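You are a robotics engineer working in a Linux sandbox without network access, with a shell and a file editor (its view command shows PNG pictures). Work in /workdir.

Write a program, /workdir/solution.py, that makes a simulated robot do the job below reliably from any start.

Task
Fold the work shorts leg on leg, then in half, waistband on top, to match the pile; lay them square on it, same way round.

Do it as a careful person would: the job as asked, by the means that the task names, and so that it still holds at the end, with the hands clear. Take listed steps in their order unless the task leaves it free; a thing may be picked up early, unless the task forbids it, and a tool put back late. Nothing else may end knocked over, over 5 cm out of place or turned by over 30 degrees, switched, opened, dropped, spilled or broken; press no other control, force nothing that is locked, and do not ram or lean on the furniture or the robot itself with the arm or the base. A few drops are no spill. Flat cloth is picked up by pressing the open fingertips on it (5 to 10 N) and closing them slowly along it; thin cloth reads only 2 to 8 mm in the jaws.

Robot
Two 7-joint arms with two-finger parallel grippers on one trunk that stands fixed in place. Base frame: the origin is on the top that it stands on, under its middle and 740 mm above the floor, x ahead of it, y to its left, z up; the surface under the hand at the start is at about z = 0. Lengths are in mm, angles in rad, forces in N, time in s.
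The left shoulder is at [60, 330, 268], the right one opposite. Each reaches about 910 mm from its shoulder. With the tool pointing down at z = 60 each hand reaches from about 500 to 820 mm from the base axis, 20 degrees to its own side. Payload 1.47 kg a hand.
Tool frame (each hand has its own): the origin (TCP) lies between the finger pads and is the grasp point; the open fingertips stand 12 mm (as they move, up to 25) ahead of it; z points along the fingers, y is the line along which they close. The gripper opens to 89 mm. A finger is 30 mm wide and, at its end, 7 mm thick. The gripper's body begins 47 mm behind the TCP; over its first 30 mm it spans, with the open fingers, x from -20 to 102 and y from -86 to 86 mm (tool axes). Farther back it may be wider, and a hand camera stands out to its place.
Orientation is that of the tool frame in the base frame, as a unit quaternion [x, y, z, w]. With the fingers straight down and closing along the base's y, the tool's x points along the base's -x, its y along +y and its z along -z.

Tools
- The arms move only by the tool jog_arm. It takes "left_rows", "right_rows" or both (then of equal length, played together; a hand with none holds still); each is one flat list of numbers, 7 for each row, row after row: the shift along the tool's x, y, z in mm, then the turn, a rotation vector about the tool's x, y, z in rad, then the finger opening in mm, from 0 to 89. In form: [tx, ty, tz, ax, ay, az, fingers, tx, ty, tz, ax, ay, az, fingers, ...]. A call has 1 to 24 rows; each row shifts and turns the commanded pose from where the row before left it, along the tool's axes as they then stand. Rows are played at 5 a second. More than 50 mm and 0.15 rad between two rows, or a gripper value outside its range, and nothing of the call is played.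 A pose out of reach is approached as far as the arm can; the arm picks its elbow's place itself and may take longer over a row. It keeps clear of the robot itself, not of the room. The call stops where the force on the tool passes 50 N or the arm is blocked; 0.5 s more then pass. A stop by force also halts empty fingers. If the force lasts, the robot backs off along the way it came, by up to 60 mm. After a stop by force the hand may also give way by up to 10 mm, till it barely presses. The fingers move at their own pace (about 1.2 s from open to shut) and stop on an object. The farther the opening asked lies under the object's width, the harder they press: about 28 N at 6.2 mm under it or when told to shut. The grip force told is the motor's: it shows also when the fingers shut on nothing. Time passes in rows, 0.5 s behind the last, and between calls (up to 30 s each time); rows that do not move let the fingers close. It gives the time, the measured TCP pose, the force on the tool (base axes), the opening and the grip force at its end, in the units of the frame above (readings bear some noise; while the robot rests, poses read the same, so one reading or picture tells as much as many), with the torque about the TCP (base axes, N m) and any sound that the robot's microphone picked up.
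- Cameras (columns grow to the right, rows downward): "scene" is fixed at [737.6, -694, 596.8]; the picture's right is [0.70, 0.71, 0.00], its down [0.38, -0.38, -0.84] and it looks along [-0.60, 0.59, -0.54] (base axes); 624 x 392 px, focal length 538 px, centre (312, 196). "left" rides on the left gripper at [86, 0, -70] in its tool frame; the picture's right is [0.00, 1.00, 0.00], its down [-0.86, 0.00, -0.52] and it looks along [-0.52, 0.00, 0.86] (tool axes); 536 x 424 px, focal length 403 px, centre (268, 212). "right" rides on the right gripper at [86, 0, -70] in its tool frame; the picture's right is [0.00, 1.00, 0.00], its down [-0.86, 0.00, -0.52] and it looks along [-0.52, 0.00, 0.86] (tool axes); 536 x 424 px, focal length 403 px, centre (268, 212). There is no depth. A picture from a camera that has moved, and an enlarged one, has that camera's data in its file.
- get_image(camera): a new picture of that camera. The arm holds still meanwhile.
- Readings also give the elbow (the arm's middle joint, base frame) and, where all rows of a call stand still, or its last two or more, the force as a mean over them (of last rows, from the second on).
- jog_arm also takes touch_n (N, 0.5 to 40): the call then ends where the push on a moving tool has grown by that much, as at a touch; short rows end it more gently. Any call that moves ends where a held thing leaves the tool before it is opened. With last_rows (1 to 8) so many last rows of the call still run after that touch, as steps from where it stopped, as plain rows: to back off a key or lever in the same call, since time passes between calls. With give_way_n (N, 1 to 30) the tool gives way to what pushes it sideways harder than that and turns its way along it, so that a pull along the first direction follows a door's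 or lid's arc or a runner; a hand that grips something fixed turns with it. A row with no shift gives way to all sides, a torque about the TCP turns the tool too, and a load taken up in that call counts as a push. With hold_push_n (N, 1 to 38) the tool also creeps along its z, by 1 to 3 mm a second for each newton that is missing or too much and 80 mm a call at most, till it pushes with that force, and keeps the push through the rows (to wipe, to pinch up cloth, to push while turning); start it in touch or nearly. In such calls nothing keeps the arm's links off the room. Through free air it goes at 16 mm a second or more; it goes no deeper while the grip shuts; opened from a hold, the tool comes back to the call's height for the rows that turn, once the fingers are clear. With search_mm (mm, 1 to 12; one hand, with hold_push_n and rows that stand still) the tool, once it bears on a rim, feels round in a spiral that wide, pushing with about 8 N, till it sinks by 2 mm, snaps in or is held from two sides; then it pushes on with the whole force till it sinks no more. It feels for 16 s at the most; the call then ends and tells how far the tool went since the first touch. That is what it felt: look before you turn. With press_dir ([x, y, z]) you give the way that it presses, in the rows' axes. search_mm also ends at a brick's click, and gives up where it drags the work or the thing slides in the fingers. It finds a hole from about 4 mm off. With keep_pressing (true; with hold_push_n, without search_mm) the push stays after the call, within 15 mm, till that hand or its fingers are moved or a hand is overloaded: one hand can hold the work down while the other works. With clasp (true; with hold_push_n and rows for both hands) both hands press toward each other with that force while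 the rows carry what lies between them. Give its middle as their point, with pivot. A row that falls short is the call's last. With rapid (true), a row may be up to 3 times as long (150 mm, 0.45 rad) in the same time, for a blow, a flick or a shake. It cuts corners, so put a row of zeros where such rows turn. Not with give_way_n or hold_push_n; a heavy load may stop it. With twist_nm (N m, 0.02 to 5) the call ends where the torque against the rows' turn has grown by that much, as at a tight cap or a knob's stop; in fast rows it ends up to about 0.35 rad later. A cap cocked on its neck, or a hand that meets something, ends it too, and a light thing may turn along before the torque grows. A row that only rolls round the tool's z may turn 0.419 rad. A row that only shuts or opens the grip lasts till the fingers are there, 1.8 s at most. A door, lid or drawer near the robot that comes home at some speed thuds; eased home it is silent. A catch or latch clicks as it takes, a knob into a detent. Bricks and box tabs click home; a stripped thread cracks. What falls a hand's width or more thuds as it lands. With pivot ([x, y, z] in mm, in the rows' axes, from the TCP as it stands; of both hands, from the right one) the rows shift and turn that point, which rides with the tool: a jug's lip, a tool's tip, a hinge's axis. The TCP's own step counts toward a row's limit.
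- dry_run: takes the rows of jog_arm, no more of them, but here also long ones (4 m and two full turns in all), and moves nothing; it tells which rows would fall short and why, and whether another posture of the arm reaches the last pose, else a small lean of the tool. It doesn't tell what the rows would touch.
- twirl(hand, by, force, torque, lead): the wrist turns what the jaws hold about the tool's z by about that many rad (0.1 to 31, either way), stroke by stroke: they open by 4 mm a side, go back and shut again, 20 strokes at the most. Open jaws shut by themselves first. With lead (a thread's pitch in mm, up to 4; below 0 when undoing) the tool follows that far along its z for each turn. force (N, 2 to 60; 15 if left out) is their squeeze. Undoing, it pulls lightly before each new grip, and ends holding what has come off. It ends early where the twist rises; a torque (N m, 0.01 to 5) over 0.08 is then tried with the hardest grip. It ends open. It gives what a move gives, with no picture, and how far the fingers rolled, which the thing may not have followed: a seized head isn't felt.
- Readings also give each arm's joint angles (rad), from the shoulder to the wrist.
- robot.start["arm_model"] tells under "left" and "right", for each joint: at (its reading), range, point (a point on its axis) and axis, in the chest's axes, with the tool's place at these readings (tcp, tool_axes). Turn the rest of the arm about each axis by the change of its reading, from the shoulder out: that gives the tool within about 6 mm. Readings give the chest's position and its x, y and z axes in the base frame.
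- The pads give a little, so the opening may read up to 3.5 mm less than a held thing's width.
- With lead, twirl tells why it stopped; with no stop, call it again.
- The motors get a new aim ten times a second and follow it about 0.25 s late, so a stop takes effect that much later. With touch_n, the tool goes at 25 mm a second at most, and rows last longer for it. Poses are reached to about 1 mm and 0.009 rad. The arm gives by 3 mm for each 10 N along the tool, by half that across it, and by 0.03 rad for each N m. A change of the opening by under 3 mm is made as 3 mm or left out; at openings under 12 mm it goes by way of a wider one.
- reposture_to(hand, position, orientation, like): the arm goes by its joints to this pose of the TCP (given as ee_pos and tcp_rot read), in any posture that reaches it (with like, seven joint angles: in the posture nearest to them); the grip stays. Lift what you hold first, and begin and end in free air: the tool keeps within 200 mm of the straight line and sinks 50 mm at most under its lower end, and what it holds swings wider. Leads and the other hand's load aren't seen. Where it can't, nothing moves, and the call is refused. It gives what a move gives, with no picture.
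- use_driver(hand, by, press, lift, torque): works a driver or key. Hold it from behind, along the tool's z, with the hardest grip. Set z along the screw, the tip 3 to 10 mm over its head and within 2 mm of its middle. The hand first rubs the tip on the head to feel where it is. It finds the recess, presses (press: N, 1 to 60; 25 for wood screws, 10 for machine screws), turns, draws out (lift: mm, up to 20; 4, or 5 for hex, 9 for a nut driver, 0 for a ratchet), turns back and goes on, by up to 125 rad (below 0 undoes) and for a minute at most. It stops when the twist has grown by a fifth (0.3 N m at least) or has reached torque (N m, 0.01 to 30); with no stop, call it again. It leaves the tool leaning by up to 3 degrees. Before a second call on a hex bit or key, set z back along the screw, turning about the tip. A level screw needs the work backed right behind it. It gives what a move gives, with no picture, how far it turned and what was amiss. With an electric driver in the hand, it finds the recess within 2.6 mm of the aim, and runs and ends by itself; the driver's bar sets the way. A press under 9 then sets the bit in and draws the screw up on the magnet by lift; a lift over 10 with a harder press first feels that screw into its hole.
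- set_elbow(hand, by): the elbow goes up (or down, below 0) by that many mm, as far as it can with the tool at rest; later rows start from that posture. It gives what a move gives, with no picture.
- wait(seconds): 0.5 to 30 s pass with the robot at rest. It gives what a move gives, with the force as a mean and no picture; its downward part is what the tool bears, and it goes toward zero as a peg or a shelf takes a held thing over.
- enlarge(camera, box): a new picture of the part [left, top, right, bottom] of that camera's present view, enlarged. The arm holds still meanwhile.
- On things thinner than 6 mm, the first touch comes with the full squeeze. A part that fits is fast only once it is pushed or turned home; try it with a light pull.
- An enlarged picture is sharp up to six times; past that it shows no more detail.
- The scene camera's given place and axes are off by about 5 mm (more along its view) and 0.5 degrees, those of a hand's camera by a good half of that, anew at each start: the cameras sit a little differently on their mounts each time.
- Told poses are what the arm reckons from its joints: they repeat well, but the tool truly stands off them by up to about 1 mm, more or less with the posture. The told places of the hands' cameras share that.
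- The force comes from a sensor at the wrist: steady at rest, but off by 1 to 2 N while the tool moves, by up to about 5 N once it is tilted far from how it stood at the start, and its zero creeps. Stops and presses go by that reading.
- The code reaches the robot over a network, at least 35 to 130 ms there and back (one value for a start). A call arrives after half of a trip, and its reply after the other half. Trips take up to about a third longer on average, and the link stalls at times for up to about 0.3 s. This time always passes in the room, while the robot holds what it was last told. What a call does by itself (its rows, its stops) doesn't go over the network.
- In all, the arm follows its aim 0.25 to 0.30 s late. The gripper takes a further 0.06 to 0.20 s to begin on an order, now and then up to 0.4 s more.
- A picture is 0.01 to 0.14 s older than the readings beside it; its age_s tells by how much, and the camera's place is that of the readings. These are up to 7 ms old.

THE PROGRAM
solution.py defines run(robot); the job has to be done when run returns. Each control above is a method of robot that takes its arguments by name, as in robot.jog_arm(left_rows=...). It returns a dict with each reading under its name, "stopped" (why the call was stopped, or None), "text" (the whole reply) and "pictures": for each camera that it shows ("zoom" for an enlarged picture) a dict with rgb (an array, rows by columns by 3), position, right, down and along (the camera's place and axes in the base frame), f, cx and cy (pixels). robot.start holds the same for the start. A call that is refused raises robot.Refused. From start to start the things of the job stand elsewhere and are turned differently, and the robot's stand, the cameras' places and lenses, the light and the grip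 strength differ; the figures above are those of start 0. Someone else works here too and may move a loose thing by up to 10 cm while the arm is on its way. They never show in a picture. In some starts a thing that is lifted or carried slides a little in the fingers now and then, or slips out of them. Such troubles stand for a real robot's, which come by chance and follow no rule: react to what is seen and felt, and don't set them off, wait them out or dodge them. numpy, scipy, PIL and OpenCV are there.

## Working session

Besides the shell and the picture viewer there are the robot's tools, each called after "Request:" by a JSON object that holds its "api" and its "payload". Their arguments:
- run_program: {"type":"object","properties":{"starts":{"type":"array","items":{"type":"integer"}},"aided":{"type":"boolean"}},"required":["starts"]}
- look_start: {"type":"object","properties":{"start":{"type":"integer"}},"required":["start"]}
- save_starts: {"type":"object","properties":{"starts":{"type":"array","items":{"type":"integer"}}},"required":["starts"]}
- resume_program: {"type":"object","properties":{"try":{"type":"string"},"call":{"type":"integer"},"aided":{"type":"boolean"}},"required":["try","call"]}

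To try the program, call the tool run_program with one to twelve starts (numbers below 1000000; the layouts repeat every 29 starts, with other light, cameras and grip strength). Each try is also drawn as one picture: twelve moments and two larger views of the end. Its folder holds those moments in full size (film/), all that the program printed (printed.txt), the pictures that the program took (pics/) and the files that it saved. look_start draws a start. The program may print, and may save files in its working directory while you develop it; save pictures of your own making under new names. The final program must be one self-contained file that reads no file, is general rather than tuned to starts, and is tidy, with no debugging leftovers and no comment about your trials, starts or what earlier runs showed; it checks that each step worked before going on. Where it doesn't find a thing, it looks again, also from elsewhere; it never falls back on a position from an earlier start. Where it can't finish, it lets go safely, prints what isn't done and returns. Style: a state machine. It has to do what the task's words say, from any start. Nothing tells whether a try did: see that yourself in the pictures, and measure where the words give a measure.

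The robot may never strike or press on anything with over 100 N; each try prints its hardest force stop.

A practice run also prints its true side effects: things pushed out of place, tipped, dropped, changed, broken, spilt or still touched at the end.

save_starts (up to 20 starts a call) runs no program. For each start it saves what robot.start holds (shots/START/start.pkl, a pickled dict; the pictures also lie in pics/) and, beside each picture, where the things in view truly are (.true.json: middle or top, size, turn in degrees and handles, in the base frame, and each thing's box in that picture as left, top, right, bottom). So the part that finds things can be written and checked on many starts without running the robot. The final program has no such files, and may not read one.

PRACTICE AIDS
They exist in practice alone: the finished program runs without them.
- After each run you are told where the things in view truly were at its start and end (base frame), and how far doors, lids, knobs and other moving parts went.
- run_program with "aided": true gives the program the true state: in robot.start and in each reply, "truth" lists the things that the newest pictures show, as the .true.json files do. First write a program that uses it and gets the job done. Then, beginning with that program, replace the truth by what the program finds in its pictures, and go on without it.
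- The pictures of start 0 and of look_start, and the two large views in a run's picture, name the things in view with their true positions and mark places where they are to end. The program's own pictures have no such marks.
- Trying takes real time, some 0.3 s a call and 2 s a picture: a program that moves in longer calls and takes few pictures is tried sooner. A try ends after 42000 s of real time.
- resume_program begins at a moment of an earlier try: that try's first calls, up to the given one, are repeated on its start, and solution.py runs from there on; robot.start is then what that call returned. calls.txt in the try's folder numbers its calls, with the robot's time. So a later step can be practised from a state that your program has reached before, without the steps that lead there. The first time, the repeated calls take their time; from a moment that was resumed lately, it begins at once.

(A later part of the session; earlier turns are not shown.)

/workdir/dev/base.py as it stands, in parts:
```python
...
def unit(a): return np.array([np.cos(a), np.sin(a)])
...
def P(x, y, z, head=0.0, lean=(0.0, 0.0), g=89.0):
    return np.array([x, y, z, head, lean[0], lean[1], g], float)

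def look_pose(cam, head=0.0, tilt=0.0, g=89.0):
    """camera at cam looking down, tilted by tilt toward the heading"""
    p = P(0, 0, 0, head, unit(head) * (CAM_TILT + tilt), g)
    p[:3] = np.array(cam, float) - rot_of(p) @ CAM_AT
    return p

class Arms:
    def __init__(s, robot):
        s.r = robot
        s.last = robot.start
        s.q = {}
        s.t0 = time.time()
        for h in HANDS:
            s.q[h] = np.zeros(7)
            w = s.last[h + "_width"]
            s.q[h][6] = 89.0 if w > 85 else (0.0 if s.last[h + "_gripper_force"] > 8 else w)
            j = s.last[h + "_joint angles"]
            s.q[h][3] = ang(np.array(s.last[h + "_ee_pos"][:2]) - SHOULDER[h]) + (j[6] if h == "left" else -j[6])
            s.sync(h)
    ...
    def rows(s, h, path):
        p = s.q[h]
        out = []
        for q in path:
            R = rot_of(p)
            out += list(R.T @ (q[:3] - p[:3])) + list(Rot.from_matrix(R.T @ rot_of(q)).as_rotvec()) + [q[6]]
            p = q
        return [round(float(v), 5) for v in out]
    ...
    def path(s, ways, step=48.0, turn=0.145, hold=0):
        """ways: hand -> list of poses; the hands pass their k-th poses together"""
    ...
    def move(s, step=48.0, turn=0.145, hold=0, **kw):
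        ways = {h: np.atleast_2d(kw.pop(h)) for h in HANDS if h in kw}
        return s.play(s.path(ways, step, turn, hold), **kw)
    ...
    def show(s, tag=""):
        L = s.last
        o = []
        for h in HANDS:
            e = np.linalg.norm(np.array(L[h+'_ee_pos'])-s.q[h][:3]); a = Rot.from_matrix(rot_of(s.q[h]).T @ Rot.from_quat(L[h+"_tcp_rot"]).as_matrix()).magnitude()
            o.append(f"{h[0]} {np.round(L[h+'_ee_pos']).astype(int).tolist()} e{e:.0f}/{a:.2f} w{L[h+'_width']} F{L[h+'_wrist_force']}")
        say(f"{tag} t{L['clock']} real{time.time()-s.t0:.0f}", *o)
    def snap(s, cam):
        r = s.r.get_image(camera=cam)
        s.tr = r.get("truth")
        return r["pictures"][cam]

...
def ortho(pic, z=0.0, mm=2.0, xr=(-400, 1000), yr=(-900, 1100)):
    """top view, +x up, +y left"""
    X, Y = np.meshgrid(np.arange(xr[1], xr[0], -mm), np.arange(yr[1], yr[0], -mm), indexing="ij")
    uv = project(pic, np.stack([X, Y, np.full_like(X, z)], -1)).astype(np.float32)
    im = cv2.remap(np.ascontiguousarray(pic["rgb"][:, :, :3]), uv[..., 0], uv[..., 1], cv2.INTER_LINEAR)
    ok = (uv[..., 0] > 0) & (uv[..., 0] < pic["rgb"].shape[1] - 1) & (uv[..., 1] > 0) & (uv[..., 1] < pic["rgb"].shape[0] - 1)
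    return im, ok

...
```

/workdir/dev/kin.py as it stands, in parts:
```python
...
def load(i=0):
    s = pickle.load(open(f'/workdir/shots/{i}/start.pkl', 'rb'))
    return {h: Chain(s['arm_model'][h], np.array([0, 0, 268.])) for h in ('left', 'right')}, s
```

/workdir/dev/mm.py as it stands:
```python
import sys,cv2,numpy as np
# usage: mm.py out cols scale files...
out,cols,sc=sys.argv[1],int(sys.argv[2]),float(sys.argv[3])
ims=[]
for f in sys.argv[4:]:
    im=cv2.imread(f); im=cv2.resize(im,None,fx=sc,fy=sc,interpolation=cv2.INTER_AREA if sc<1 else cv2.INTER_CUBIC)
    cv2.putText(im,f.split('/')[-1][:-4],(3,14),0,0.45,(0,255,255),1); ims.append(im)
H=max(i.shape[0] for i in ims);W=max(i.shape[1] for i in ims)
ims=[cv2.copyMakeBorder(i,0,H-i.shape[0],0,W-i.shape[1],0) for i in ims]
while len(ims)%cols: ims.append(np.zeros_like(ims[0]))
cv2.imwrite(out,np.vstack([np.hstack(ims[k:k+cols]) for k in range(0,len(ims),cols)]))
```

View /workdir/dev/a.png

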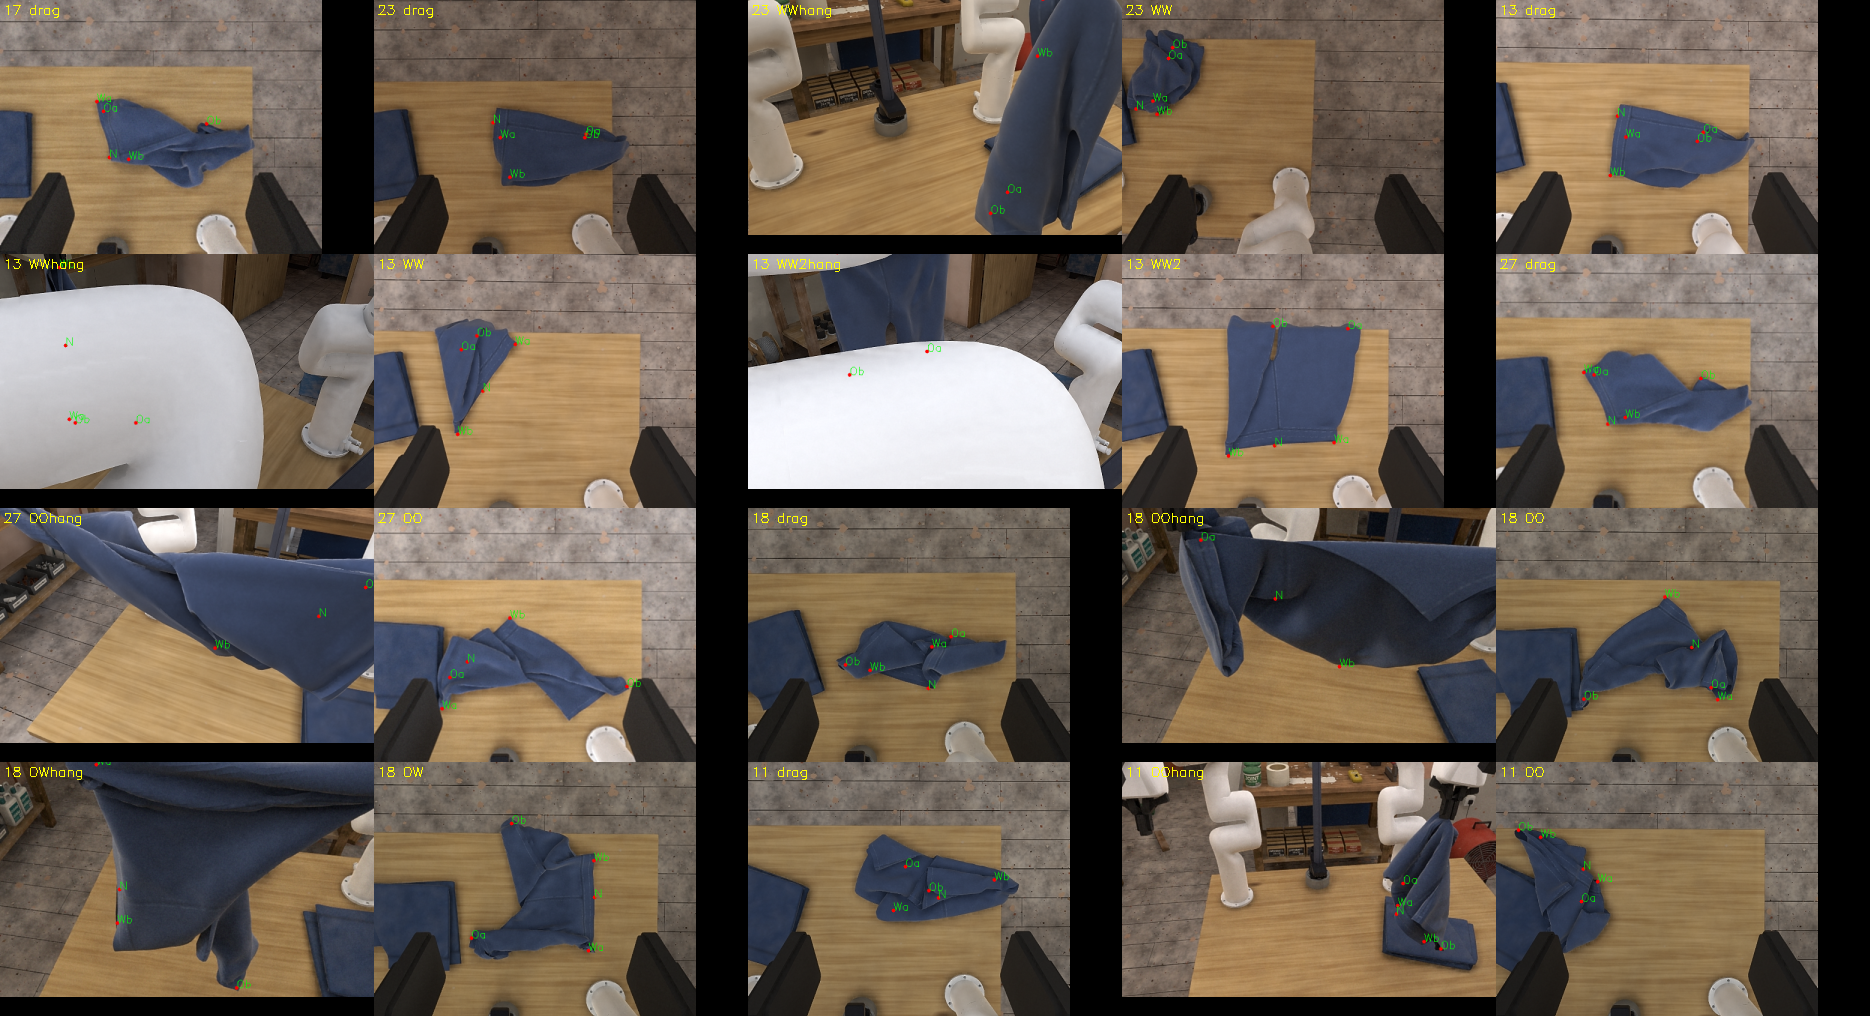

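```bash
cd /workdir; for i in 17 23 13 11; do echo == $i; grep -v '^w ' runs/009_start$i/say.txt | cut -c1-210; done; grep '^w ' runs/009_start13/say.txt | tr '\n' ' '
```

```text
== 17
touch t9.5 real22 l [330, 400, 400] e0/0.01 w88.7 F[0.2, 0.0, -0.1] r [416, -146, 26] e0/0.00 w56.1 F[-0.1, -0.4, 1.8]
shut t14.3 real61 l [330, 400, 400] e0/0.01 w88.7 F[0.1, 0.0, -0.1] r [418, -145, 29] e0/0.00 w4.3 F[-0.5, 1.4, 7.7]
drag 0.33 {'Oa': [453, 30, 1], 'Ob': [413, -299, 5], 'Wb': [300, -51, 4], 'Wa': [483, 50, 9], 'N': [306, 8, 15], 'c': [364, -152, 21]}
touch t35.0 real169 l [472, 29, 27] e0/0.00 w56.1 F[-0.5, 0.1, 1.3] r [364, -151, 672] e4/0.00 w88.3 F[0.0, -0.5, 0.6]
shut t39.6 real209 l [473, 28, 30] e0/0.00 w4.0 F[0.5, -0.3, 7.0] r [364, -151, 672] e4/0.00 w88.3 F[0.2, -0.5, 0.1]
WWmid 0.4 {'Oa': [360, 160, 2], 'Ob': [420, -243, 1], 'Wb': [277, 16, 2], 'Wa': [362, 203, 63], 'N': [258, 87, 4], 'c': [348, -47, 22]}
touch t48.0 real286 l [348, 180, 88] e3/0.01 w3.7 F[0.1, -0.3, -0.4] r [294, -2, 36] e0/0.00 w55.5 F[-0.3, 1.0, 2.1]
shut t56.9 real385 l [348, 180, 88] e3/0.01 w3.7 F[-0.1, -1.7, -1.0] r [295, 0, 38] e0/0.00 w6.5 F[0.9, 2.1, 7.2]
stopped: stopped in row 16 (right hand): the held thing left the tool; the commanded pose is now the measured one
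up t62.2 real429 l [440, 59, 506] e0/0.00 w3.1 F[0.1, 0.7, -2.3] r [432, -216, 506] e0/0.00 w0.0 F[-0.1, 0.1, 0.4]
== 23
touch t9.4 real20 l [330, 400, 401] e1/0.01 w88.9 F[-0.2, -0.1, 0.1] r [451, 21, 25] e0/0.00 w56.0 F[0.1, 0.3, 2.0]
shut t13.8 real55 l [330, 400, 401] e1/0.01 w88.9 F[-0.1, -0.4, -0.2] r [453, 22, 28] e0/0.00 w7.3 F[-1.0, -0.2, 7.3]
drag 0.32 {'Oa': [379, -317, 15], 'Ob': [369, -312, 21], 'Wb': [240, -75, 1], 'Wa': [367, -43, 1], 'N': [415, -25, 22], 'c': [334, -220, 18]}
touch t33.2 real173 l [363, -66, 29] e0/0.00 w56.0 F[0.1, -0.3, 2.3] r [361, -147, 673] e4/0.01 w88.9 F[-0.1, -0.1, -0.1]
shut t37.9 real224 l [365, -67, 32] e0/0.00 w10.8 F[0.6, -0.9, 7.0] r [361, -147, 673] e4/0.01 w88.9 F[-0.1, -0.1, -0.1]
WWmid 0.32 {'Oa': [384, -124, 16], 'Ob': [369, -128, 21], 'Wb': [250, 200, 3], 'Wa': [357, 195, 47], 'N': [378, 203, 54], 'c': [339, -12, 27]}
touch t45.1 real295 l [348, 157, 87] e4/0.00 w10.5 F[-0.3, -0.8, -0.6] r [286, 24, 270] e308/0.55 w56.0 F[0.0, -0.2, 0.2]
shut t45.9 real303 l [348, 157, 87] e4/0.00 w10.5 F[0.2, -0.6, -0.5] r [286, 24, 270] e0/0.00 w56.0 F[-0.1, -0.1, 0.2]
up t51.9 real357 l [449, 45, 541] e19/0.00 w10.1 F[-1.4, 0.0, -1.5] r [452, -245, 671] e111/0.01 w0.0 F[0.2, -0.2, 0.2]
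WWhang 0.1 {'Oa': [452, 84, 138], 'Ob': [456, 48, 100], 'Wb': [423, 118, 403], 'Wa': [424, 106, 491], 'N': [411, 124, 489], 'c': [484, 98, 350]}
laid t69.3 real489 l [433, 106, 374] e400/0.48 w9.4 F[-1.4, -0.1, -0.8] r [401, -318, 516] e515/0.41 w0.0 F[0.2, -0.3, 0.0]
WW 0.21 {'Oa': [484, 83, 2], 'Ob': [518, 66, 6], 'Wb': [296, 127, 7], 'Wa': [340, 138, 8], 'N': [313, 197, 10], 'c': [428, 101, 26]}
touch t77.9 real505 l [510, -164, 286] e433/0.48 w56.0 F[-1.6, 0.0, 1.3] r [313, -327, 717] e236/0.13 w88.9 F[0.2, -0.3, -0.1]
shut t81.9 real508 l [516, -166, 273] e0/0.00 w0.0 F[-1.2, 0.0, 1.2] r [313, -327, 717] e236/0.13 w88.9 F[0.2, -0.3, 0.0]
WW2mid 0.21 {'Oa': [484, 83, 2], 'Ob': [518, 66, 6], 'Wb': [296, 127, 7], 'Wa': [340, 138, 8], 'N': [313, 197, 10], 'c': [428, 101, 26]}
touch t92.9 real515 l [462, 13, 89] e376/0.32 w0.0 F[-0.8, 0.3, 0.6] r [211, 66, 209] e238/0.08 w55.6 F[0.3, 0.0, -0.3]
shut t96.8 real518 l [462, 13, 89] e376/0.32 w0.0 F[-0.8, -0.2, 1.0] r [210, 67, 187] e0/0.00 w0.0 F[0.2, 0.0, 0.1]
stopped: stopped in row 6 (left hand): the force on the tool passed its limit at 66 N (the readings are from after the stop) (hand on the other arm); the comma
up t100.3 real521 l [457, -56, 285] e0/0.00 w0.0 F[0.4, -0.6, 2.7] r [275, -30, 264] e0/0.00 w0.0 F[1.9, -1.2, 0.4]
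== 13
touch t9.6 real20 l [330, 400, 399] e1/0.01 w88.8 F[0.1, 0.1, 0.1] r [526, -61, 25] e0/0.00 w55.9 F[-0.1, 0.2, 1.6]
shut t23.4 real132 l [329, 400, 399] e1/0.01 w88.8 F[-0.1, 0.3, 0.1] r [527, -61, 28] e0/0.00 w7.1 F[0.6, 0.7, 6.9]
drag 0.33 {'Oa': [384, -301, 7], 'Ob': [355, -283, 1], 'Wb': [244, -5, 5], 'Wa': [366, -54, 1], 'N': [433, -32, 28], 'c': [334, -222, 17]}
touch t43.4 real245 l [252, -27, 25] e0/0.00 w55.9 F[-0.1, -0.5, 2.1] r [359, -147, 672] e6/0.01 w88.3 F[0.0, -0.1, 0.2]
shut t48.2 real284 l [253, -27, 28] e0/0.00 w4.4 F[0.9, 1.3, 6.9] r [359, -147, 672] e6/0.01 w88.3 F[0.0, -0.1, 0.1]
WWmid 0.31 {'Oa': [359, -162, 6], 'Ob': [339, -135, 1], 'Wb': [343, 188, 70], 'Wa': [401, 72, 2], 'N': [479, 106, 27], 'c': [337, -50, 22]}
stopped: stopped in row 17 (left hand): the force on the tool passed its limit at 58 N (the readings are from after the stop) (hand on the other arm); the comm
touch t55.6 real340 l [339, 191, 62] e34/0.19 w4.4 F[0.1, -0.1, -0.4] r [391, 56, 90] e0/0.00 w55.7 F[-0.3, -0.8, 0.5]
shut t58.9 real360 l [339, 192, 60] e36/0.20 w4.4 F[1.2, 1.1, -6.0] r [392, 56, 85] e0/0.00 w0.0 F[-1.0, -2.3, 6.0]
up t64.2 real393 l [500, 16, 498] e85/0.19 w4.4 F[-0.2, -0.1, -2.0] r [450, -241, 560] e4/0.01 w0.0 F[-0.2, -0.1, -0.1]
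WWhang 0.12 {'Oa': [496, -44, 11], 'Ob': [559, 99, 79], 'Wb': [488, 85, 488], 'Wa': [479, 148, 175], 'N': [483, 112, 344], 'c': [517, 63, 208]}
laid t84.3 real494 l [258, 131, 30] e30/0.16 w4.4 F[5.8, 0.4, 13.4] r [272, -321, 49] e46/0.01 w0.0 F[0.2, 0.0, -0.1]
WW 0.26 {'Oa': [589, 233, -336], 'Ob': [614, 112, -117], 'Wb': [275, 140, 19], 'Wa': [563, -41, 7], 'N': [411, 65, 2], 'c': [546, 132, -50]}
touch t95.6 real528 l [318, 158, 32] e0/0.00 w55.9 F[0.2, 0.1, 2.9] r [599, -24, 52] e0/0.00 w55.7 F[-0.1, -0.3, -0.6]
shut t104.6 real593 l [320, 156, 33] e0/0.00 w6.0 F[1.8, -1.7, 6.2] r [600, -21, 32] e0/0.00 w2.3 F[-2.7, 0.7, 7.8]
up t109.8 real634 l [451, 48, 556] e5/0.01 w4.8 F[-0.1, -0.5, -0.7] r [449, -244, 556] e5/0.01 w2.1 F[-0.1, 0.3, -1.6]
WW2hang 0.12 {'Oa': [540, -289, 117], 'Ob': [560, -4, 173], 'Wb': [418, 68, 523], 'Wa': [437, -265, 509], 'N': [446, -69, 497], 'c': [483, -97, 363]}
laid t124.3 real747 l [233, 74, 47] e19/0.03 w5.5 F[2.4, -16.4, -0.1] r [261, -280, 44] e34/0.01 w2.1 F[-1.0, 15.3, -0.7]
WW2 0.66 {'Oa': [625, -344, -93], 'Ob': [617, -72, -20], 'Wb': [196, 69, 27], 'Wa': [232, -271, 5], 'N': [221, -77, 2], 'c': [440, -97, -2]}
== 11
touch t10.7 real30 l [330, 400, 400] e0/0.00 w88.8 F[-0.1, 0.0, -0.2] r [315, -186, 24] e0/0.00 w56.0 F[-0.3, 0.1, 1.8]
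shut t15.7 real82 l [330, 400, 400] e0/0.00 w88.8 F[-0.1, 0.0, -0.3] r [317, -185, 27] e0/0.00 w8.4 F[2.1, -0.6, 7.3]
drag 0.37 {'Oa': [469, -142, 1], 'Ob': [392, -214, 35], 'Wb': [426, -427, 1], 'Wa': [329, -103, 1], 'N': [368, -249, 1], 'c': [410, -222, 13]}
touch t36.9 real217 l [456, -162, 25] e0/0.00 w56.0 F[0.5, -0.2, 1.7] r [364, -148, 672] e4/0.01 w88.8 F[-0.4, 0.8, 0.4]
shut t41.5 real259 l [457, -162, 27] e0/0.00 w3.6 F[-0.3, 0.7, 7.2] r [364, -148, 672] e4/0.01 w88.8 F[-0.5, 1.0, 0.4]
OOmid 0.31 {'Oa': [363, 50, 58], 'Ob': [315, -52, 48], 'Wb': [455, -240, 3], 'Wa': [264, -10, 1], 'N': [330, -102, 1], 'c': [368, -56, 20]}
touch t49.4 real320 l [349, 28, 86] e4/0.01 w3.6 F[0.2, -0.6, -0.7] r [339, -101, 158] e160/0.06 w56.0 F[-0.1, 0.3, 0.0]
shut t53.4 real348 l [349, 28, 86] e4/0.01 w3.6 F[0.2, -0.5, -0.7] r [341, -101, 129] e0/0.00 w0.0 F[-0.2, 0.3, 0.1]
up t58.7 real384 l [451, 134, 556] e4/0.01 w3.6 F[-0.4, 0.0, -2.4] r [450, -336, 559] e1/0.00 w0.0 F[-0.2, 0.7, 0.3]
OOhang 0.12 {'Oa': [367, 189, 274], 'Ob': [499, 281, 131], 'Wb': [496, 223, 169], 'Wa': [464, 137, 287], 'N': [500, 121, 294], 'c': [460, 202, 349]}
laid t80.0 real525 l [232, 205, 38] e10/0.02 w3.2 F[-6.0, -8.3, 23.5] r [235, -409, 30] e5/0.00 w0.0 F[0.0, -0.1, 0.1]
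OO 0.27 {'Oa': [367, 141, 2], 'Ob': [587, 326, 36], 'Wb': [572, 269, 9], 'Wa': [429, 83, 24], 'N': [467, 125, 38], 'c': [385, 180, 22]}
touch t93.0 real586 l [378, 158, 37] e0/0.00 w57.2 F[1.1, -1.0, 3.7] r [365, -102, 676] e3/0.01 w88.8 F[-0.5, 0.9, 0.6]
shut t103.6 real691 l [382, 155, 43] e0/0.00 w4.0 F[6.1, -3.6, 10.6] r [365, -102, 676] e3/0.01 w88.8 F[-0.5, 1.0, 0.7]
OWmid 0.32 {'Oa': [366, 137, 2], 'Ob': [607, 348, 13], 'Wb': [550, 299, 21], 'Wa': [438, 199, 39], 'N': [407, 349, 99], 'c': [385, 249, 32]}
touch t111.9 real761 l [344, 357, 85] e9/0.01 w3.2 F[0.3, -1.6, -0.5] r [427, 213, 38] e0/0.00 w56.0 F[0.4, 0.7, 1.5]
shut t116.8 real814 l [344, 357, 85] e9/0.01 w3.2 F[1.0, -2.4, -0.5] r [429, 214, 33] e0/0.00 w7.6 F[1.4, -0.6, 7.7]
stopped: stopped in row 9 (left hand): the held thing left the tool; the commanded pose is now the measured one
up t120.5 real854 l [398, 227, 355] e0/0.00 w0.0 F[-0.3, 0.3, 0.3] r [438, -40, 358] e0/0.00 w6.8 F[-0.3, 0.6, -1.6]
w 290 f -0.025 w 305 f -0.125 w 320 f 0.015 w 335 f -0.015 w 350 f -0.04 w 365 f 0.0 w 380 f -0.125 w 395 f -0.024999999999999998 w 410 f -0.060000000000000005 w 425 f -0.065 w 290 f 0.20500000000000002 w 305 f 0.29000000000000004 w 320 f 0.48 w 335 f 0.8700000000000001 w 350 f 2.965 w 365 f 8.535 
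```

```bash
cd /workdir
python3 - <<'E'
import sys,pickle,json; sys.path.insert(0,'dev')
from base import *
it=[x for x in pickle.load(open('runs/009_start13/log.pkl','rb')) if x['tag']=='WW2'][0]
a,_=ortho(it['pic'],z=4,mm=1,xr=(100,700),yr=(-450,200))
def ld(f):
    p={k:np.array(v) for k,v in json.load(open(f+'.json')).items()}; p['rgb']=cv2.imread(f+'.png')[:,:,::-1]; return p
b,_=ortho(ld('runs/004_start1/pics/003_zoom'),z=30,mm=.75,xr=(150,600),yr=(75,525))
im=np.hstack([a,b])[:,:,::-1]
im=(255*(im/255.)**0.7).astype(np.uint8)
cv2.imwrite('dev/a.png',im)
E
```

```text
(no output)
```

View /workdir/dev/a.png

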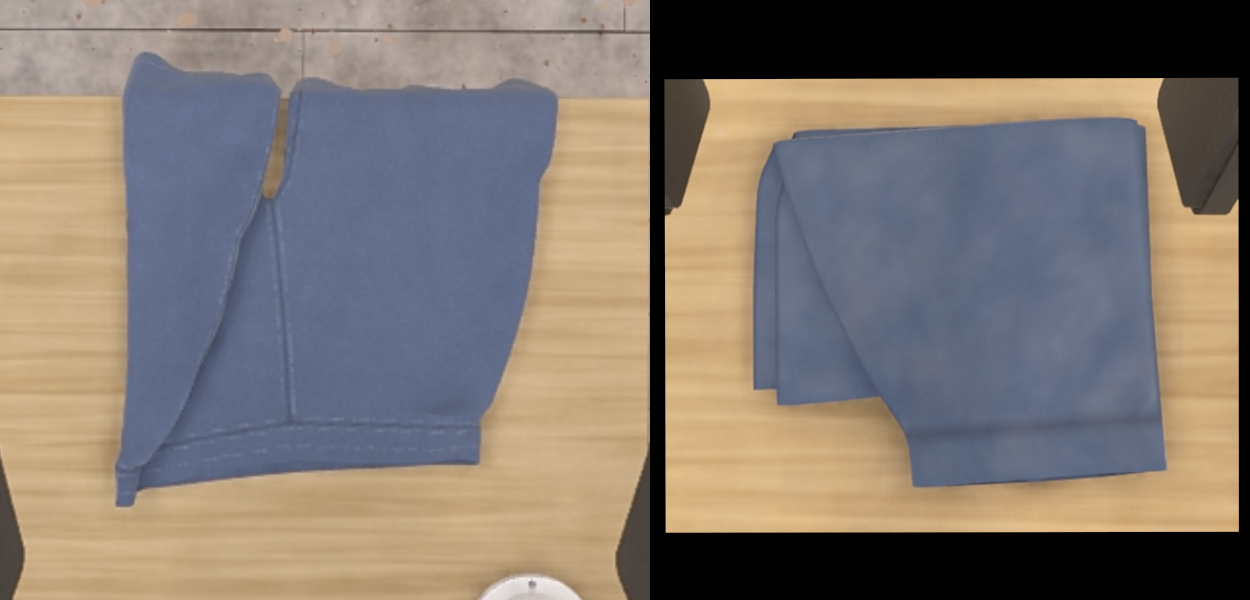

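```bash
cd /workdir
cat > dev/e7.py <<'E'
def run(robot):
    A = Arms(robot)
    def dry(tag, **w):
        r = robot.dry_run(**{h + "_rows": A.rows(h, [np.array(x) for x in np.atleast_2d(p)]) for h, p in w.items()})
        print(tag, r["text"][:420].replace("\n", " | "), [k for k in r if k not in ("text", "stopped", "pictures")] if tag == "a" else "")
    def go(tag, **w):
        A.move(**w); A.show(tag)
        print(tag, [(h[0], np.round(np.array(A.last[h + "_ee_pos"]) - A.q[h][:3]).tolist(), np.round(A.last[h + "_joint angles"], 2).tolist()) for h in w], [l for l in A.last["text"].split("\n") if ": [" not in l and len(l) > 40])
    go("home", left=P(400, 330, 350), right=P(400, -330, 350))
    dry("a", right=P(260, -330, 25))
    dry("b", right=P(210, -330, 25))
    dry("c", right=P(170, -330, 25, 0, (-.4, 0)))
    dry("d", left=P(400, -330, 25), right=P(400, -600, 100))
    dry("e", left=P(400, -100, 100), right=P(400, -130, 100))
    go("near", right=P(260, -330, 60))
    go("near2", right=P(200, -330, 60))
    go("near3", right=P(170, -330, 60, 0, (-.4, 0)))
    go("back", right=P(400, -330, 350))
    go("hold", right=P(400, -150, 900, 0.5, unit(0.5) * 1.3), left=look_pose([400, 330, 220], 1.57, -1.57))
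    A.snap("left"); A.snap("scene")
    go("grab", left=P(400, -150, 220, 1.57, (0, -1.57)))
    go("spread", left=P(400, 130, 560, 1.57, (0.2, -0.2)), right=P(400, -430, 560, -1.57, (0.3, 0)))
    go("hold2", left=P(400, -150, 900, -0.95, unit(-0.95) * 1.45), right=look_pose([400, -630, 220], -1.57, -1.57))
    A.snap("right"); A.snap("scene")
    go("grab2", right=P(400, -150, 220, -1.57, (0, 1.57)))
    go("spread", left=P(400, 130, 560, 1.57, (0.2, -0.2)), right=P(400, -430, 560, -1.57, (0.3, 0)))
    go("toofar", left=P(900, 130, 560, 1.57, (0.2, -0.2)))
    print(A.last["text"][-600:])
    go("return", left=P(400, 130, 560, 1.57, (0.2, -0.2)))
E
cat dev/base.py dev/e7.py > solution.py
```

```text
(no output)
```

Request:
{"api": "run_program", "payload": {"starts": [2]}}

```text
start 2: the program ran to its end; ended at 39 s after 22 calls; force stops 0; side effects: none; picture: runs/010_start2/film.png
truly, at the start (base frame, mm): blue work shorts middle [241.0, -52.0, 27.0], its own corners (two of the hem, then the upper outer ends) [[227.0, 4.0, 2.0], [160.0, -101.0, 1.0], [191.0, -52.0, 13.0], [169.0, 0.0, 1.0]], the middle of its top edge [139.0, -152.0, 33.0], 24% lying open; folded work shorts middle [500.0, 425.0, 24.0], turned 46.0 degrees; folded work shorts middle [515.0, 414.0, 8.0], turned 44.0 degrees
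truly, at the end (base frame, mm): blue work shorts middle [241.0, -52.0, 27.0], its own corners (two of the hem, then the upper outer ends) [[227.0, 4.0, 2.0], [160.0, -101.0, 1.0], [191.0, -52.0, 13.0], [169.0, 0.0, 1.0]], the middle of its top edge [139.0, -152.0, 33.0], 24% lying open
0 mm and 0.0 rad; another posture of the arm reaches the last pose) | right hand would fall short: row 1 (row 1: the arm would meet the other arm; short by 23.0 mm and 0.0 rad; another posture of the arm reaches the last pose) 
near [('r', [0.0, -0.0, 0.0], [0.23, -0.74, -0.38, 3.16, -0.39, 0.72, 0.24])] []
near2 [('r', [28.0, 0.0, 0.0], [0.8, -1.92, -1.38, 3.16, -1.38, 1.91, 0.82])] ['right hand out of reach, approached as far as the arm can: row 2 (row 2: joint 4 at its end (1 is at the shoulder); short by 26.0 mm and 0.0 rad)']
near3 [('r', [28.0, -0.0, 1.0], [1.16, -1.6, -1.4, 2.91, -1.08, 1.87, 0.99])] []
back [('r', [28.0, 0.0, -0.0], [1.75, -1.17, -0.87, 1.96, -0.87, 1.99, 0.87])] []
hold [('r', [27.0, -1.0, -0.0], [2.34, -0.3, -0.86, 0.59, -1.03, 1.45, 0.21]), ('l', [0.0, 0.0, 0.0], [0.33, -0.34, -0.56, 2.5, 0.86, 1.32, 1.0])] []
grab [('l', [1.0, -0.0, -1.0], [0.83, 0.3, -0.19, 2.28, 2.17, 1.27, 0.5])] []
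spread [('l', [0.0, 0.0, 0.0], [0.47, -0.26, 0.0, 1.41, 0.09, 1.72, 2.08]), ('r', [27.0, -0.0, 0.0], [1.54, -0.84, -0.66, 1.4, -0.87, 2.07, 2.0])] []
hold2 [('l', [1.0, 44.0, -57.0], [0.82, 0.29, 0.15, 0.42, -0.04, 1.18, 0.37]), ('r', [26.0, 10.0, 31.0], [1.41, -1.74, -1.05, 1.72, -0.67, 1.92, 1.96])] ['left hand out of reach, approached as far as the arm can: row 17 (row 17: the arm is stretched; short by 25.0 mm and 0.14 rad)']
grab2 [('r', [34.0, 4.0, -8.0], [1.49, -1.74, -1.71, 2.57, -0.49, 0.65, 1.82])] []
spread [('l', [-166.0, 11.0, -41.0], [0.37, -0.55, 0.05, 1.71, 0.4, 2.01, 2.28]), ('r', [20.0, 41.0, 20.0], [1.29, -0.61, -0.63, 1.4, -0.7, 1.96, 1.92])] []
toofar [('l', [-242.0, 45.0, -233.0], [0.13, 0.92, -0.04, 0.39, 0.35, 1.98, 1.93])] ['left hand out of reach, approached as far as the arm can: row 11 (row 11: the arm is stretched; short by 35.0 mm and 0.0 rad)']
.1]
left hand out of reach, approached as far as the arm can: row 11 (row 11: the arm is stretched; short by 35.0 mm and 0.0 rad)
right_ee_pos: [420.8, -387.7, 579.9]
right_tcp_rot: [0.698, -0.696, 0.152, -0.074]
right_wrist_force: [-0.1, 0.1, -0.2]
right_wrist_torque: [-0.01, -0.02, 0.0]
right_width: 88.9
right_gripper_force: 0.1
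right_joint angles: [1.29, -0.609, -0.632, 1.398, -0.7, 1.958, 1.916]
right_elbow: [53.1, -466.0, 533.1]
left joints allow a turn about the tool's z of: [5.061, -1.047]
chest position: [0.0, -0.1, 268.0]
chest axes: [[1.0, 0.0, 0.0], [0.0, 1.0, 0.0], [0.0, 0.0, 1.0]]
return [('l', [-198.0, 8.0, -29.0], [0.38, -0.6, 0.07, 1.7, 0.42, 2.06, 2.34])] []
```

```bash
cd /workdir; cut -c1-900 runs/010_start2/printed.txt; python3 dev/mm.py dev/a.png 4 0.7 $(ls runs/010_start2/pics/*.png | grep -v 000_)
```

```text
home [('l', [0.0, -1.0, -0.0], [0.43, -0.5, -0.32, 2.13, -0.15, 1.48, 0.16]), ('r', [1.0, -0.0, 0.0], [0.22, -0.47, -0.17, 2.13, -0.08, 1.48, 0.08])] []
a every row is in reach ['every row is in reach']
b right hand would fall short: row 1 (row 1: joint 2, 4 at its end (1 is at the shoulder); short by 34.0 mm and 0.0 rad; another posture of the arm reaches the last pose) 
c every row is in reach 
d left hand would fall short: row 1 (row 1: the arm is stretched; short by 23.0 mm and 0.0 rad; no clear posture reaches the last pose from here; it does with the tool turned by [-0.367, -0.367, 0.0] rad about the base axes) 
e left hand would fall short: row 1 (row 1: the arm would meet the other arm; short by 39.0 mm and 0.0 rad; another posture of the arm reaches the last pose) | right hand would fall short: row 1 (row 1: the arm would meet the other arm; short by 23.0 mm and 0.0 rad; another posture of the arm reaches the last pose) 
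near [('r', [0.0, -0.0, 0.0], [0.23, -0.74, -0.38, 3.16, -0.39, 0.72, 0.24])] []
near2 [('r', [28.0, 0.0, 0.0], [0.8, -1.92, -1.38, 3.16, -1.38, 1.91, 0.82])] ['right hand out of reach, approached as far as the arm can: row 2 (row 2: joint 4 at its end (1 is at the shoulder); short by 26.0 mm and 0.0 rad)']
near3 [('r', [28.0, -0.0, 1.0], [1.16, -1.6, -1.4, 2.91, -1.08, 1.87, 0.99])] []
back [('r', [28.0, 0.0, -0.0], [1.75, -1.17, -0.87, 1.96, -0.87, 1.99, 0.87])] []
hold [('r', [27.0, -1.0, -0.0], [2.34, -0.3, -0.86, 0.59, -1.03, 1.45, 0.21]), ('l', [0.0, 0.0, 0.0], [0.33, -0.34, -0.56, 2.5, 0.86, 1.32, 1.0])] []
grab [('l', [1.0, -0.0, -1.0], [0.83, 0.3, -0.19, 2.28, 2.17, 1.27, 0.5])] []
spread [('l', [0.0, 0.0, 0.0], [0.47, -0.26, 0.0, 1.41, 0.09, 1.72, 2.08]), ('r', [27.0, -0.0, 0.0], [1.54, -0.84, -0.66, 1.4, -0.87, 2.07, 2.0])] []
hold2 [('l', [1.0, 44.0, -57.0], [0.82, 0.29, 0.15, 0.42, -0.04, 1.18, 0.37]), ('r', [26.0, 10.0, 31.0], [1.41, -1.74, -1.05, 1.72, -0.67, 1.92, 1.96])] ['left hand out of reach, approached as far as the arm can: row 17 (row 17: the arm is stretched; short by 25.0 mm and 0.14 rad)']
grab2 [('r', [34.0, 4.0, -8.0], [1.49, -1.74, -1.71, 2.57, -0.49, 0.65, 1.82])] []
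spread [('l', [-166.0, 11.0, -41.0], [0.37, -0.55, 0.05, 1.71, 0.4, 2.01, 2.28]), ('r', [20.0, 41.0, 20.0], [1.29, -0.61, -0.63, 1.4, -0.7, 1.96, 1.92])] []
toofar [('l', [-242.0, 45.0, -233.0], [0.13, 0.92, -0.04, 0.39, 0.35, 1.98, 1.93])] ['left hand out of reach, approached as far as the arm can: row 11 (row 11: the arm is stretched; short by 35.0 mm and 0.0 rad)']
.1]
left hand out of reach, approached as far as the arm can: row 11 (row 11: the arm is stretched; short by 35.0 mm and 0.0 rad)
right_ee_pos: [420.8, -387.7, 579.9]
right_tcp_rot: [0.698, -0.696, 0.152, -0.074]
right_wrist_force: [-0.1, 0.1, -0.2]
right_wrist_torque: [-0.01, -0.02, 0.0]
right_width: 88.9
right_gripper_force: 0.1
right_joint angles: [1.29, -0.609, -0.632, 1.398, -0.7, 1.958, 1.916]
right_elbow: [53.1, -466.0, 533.1]
left joints allow a turn about the tool's z of: [5.061, -1.047]
chest position: [0.0, -0.1, 268.0]
chest axes: [[1.0, 0.0, 0.0], [0.0, 1.0, 0.0], [0.0, 0.0, 1.0]]
return [('l', [-198.0, 8.0, -29.0], [0.38, -0.6, 0.07, 1.7, 0.42, 2.06, 2.34])] []
```

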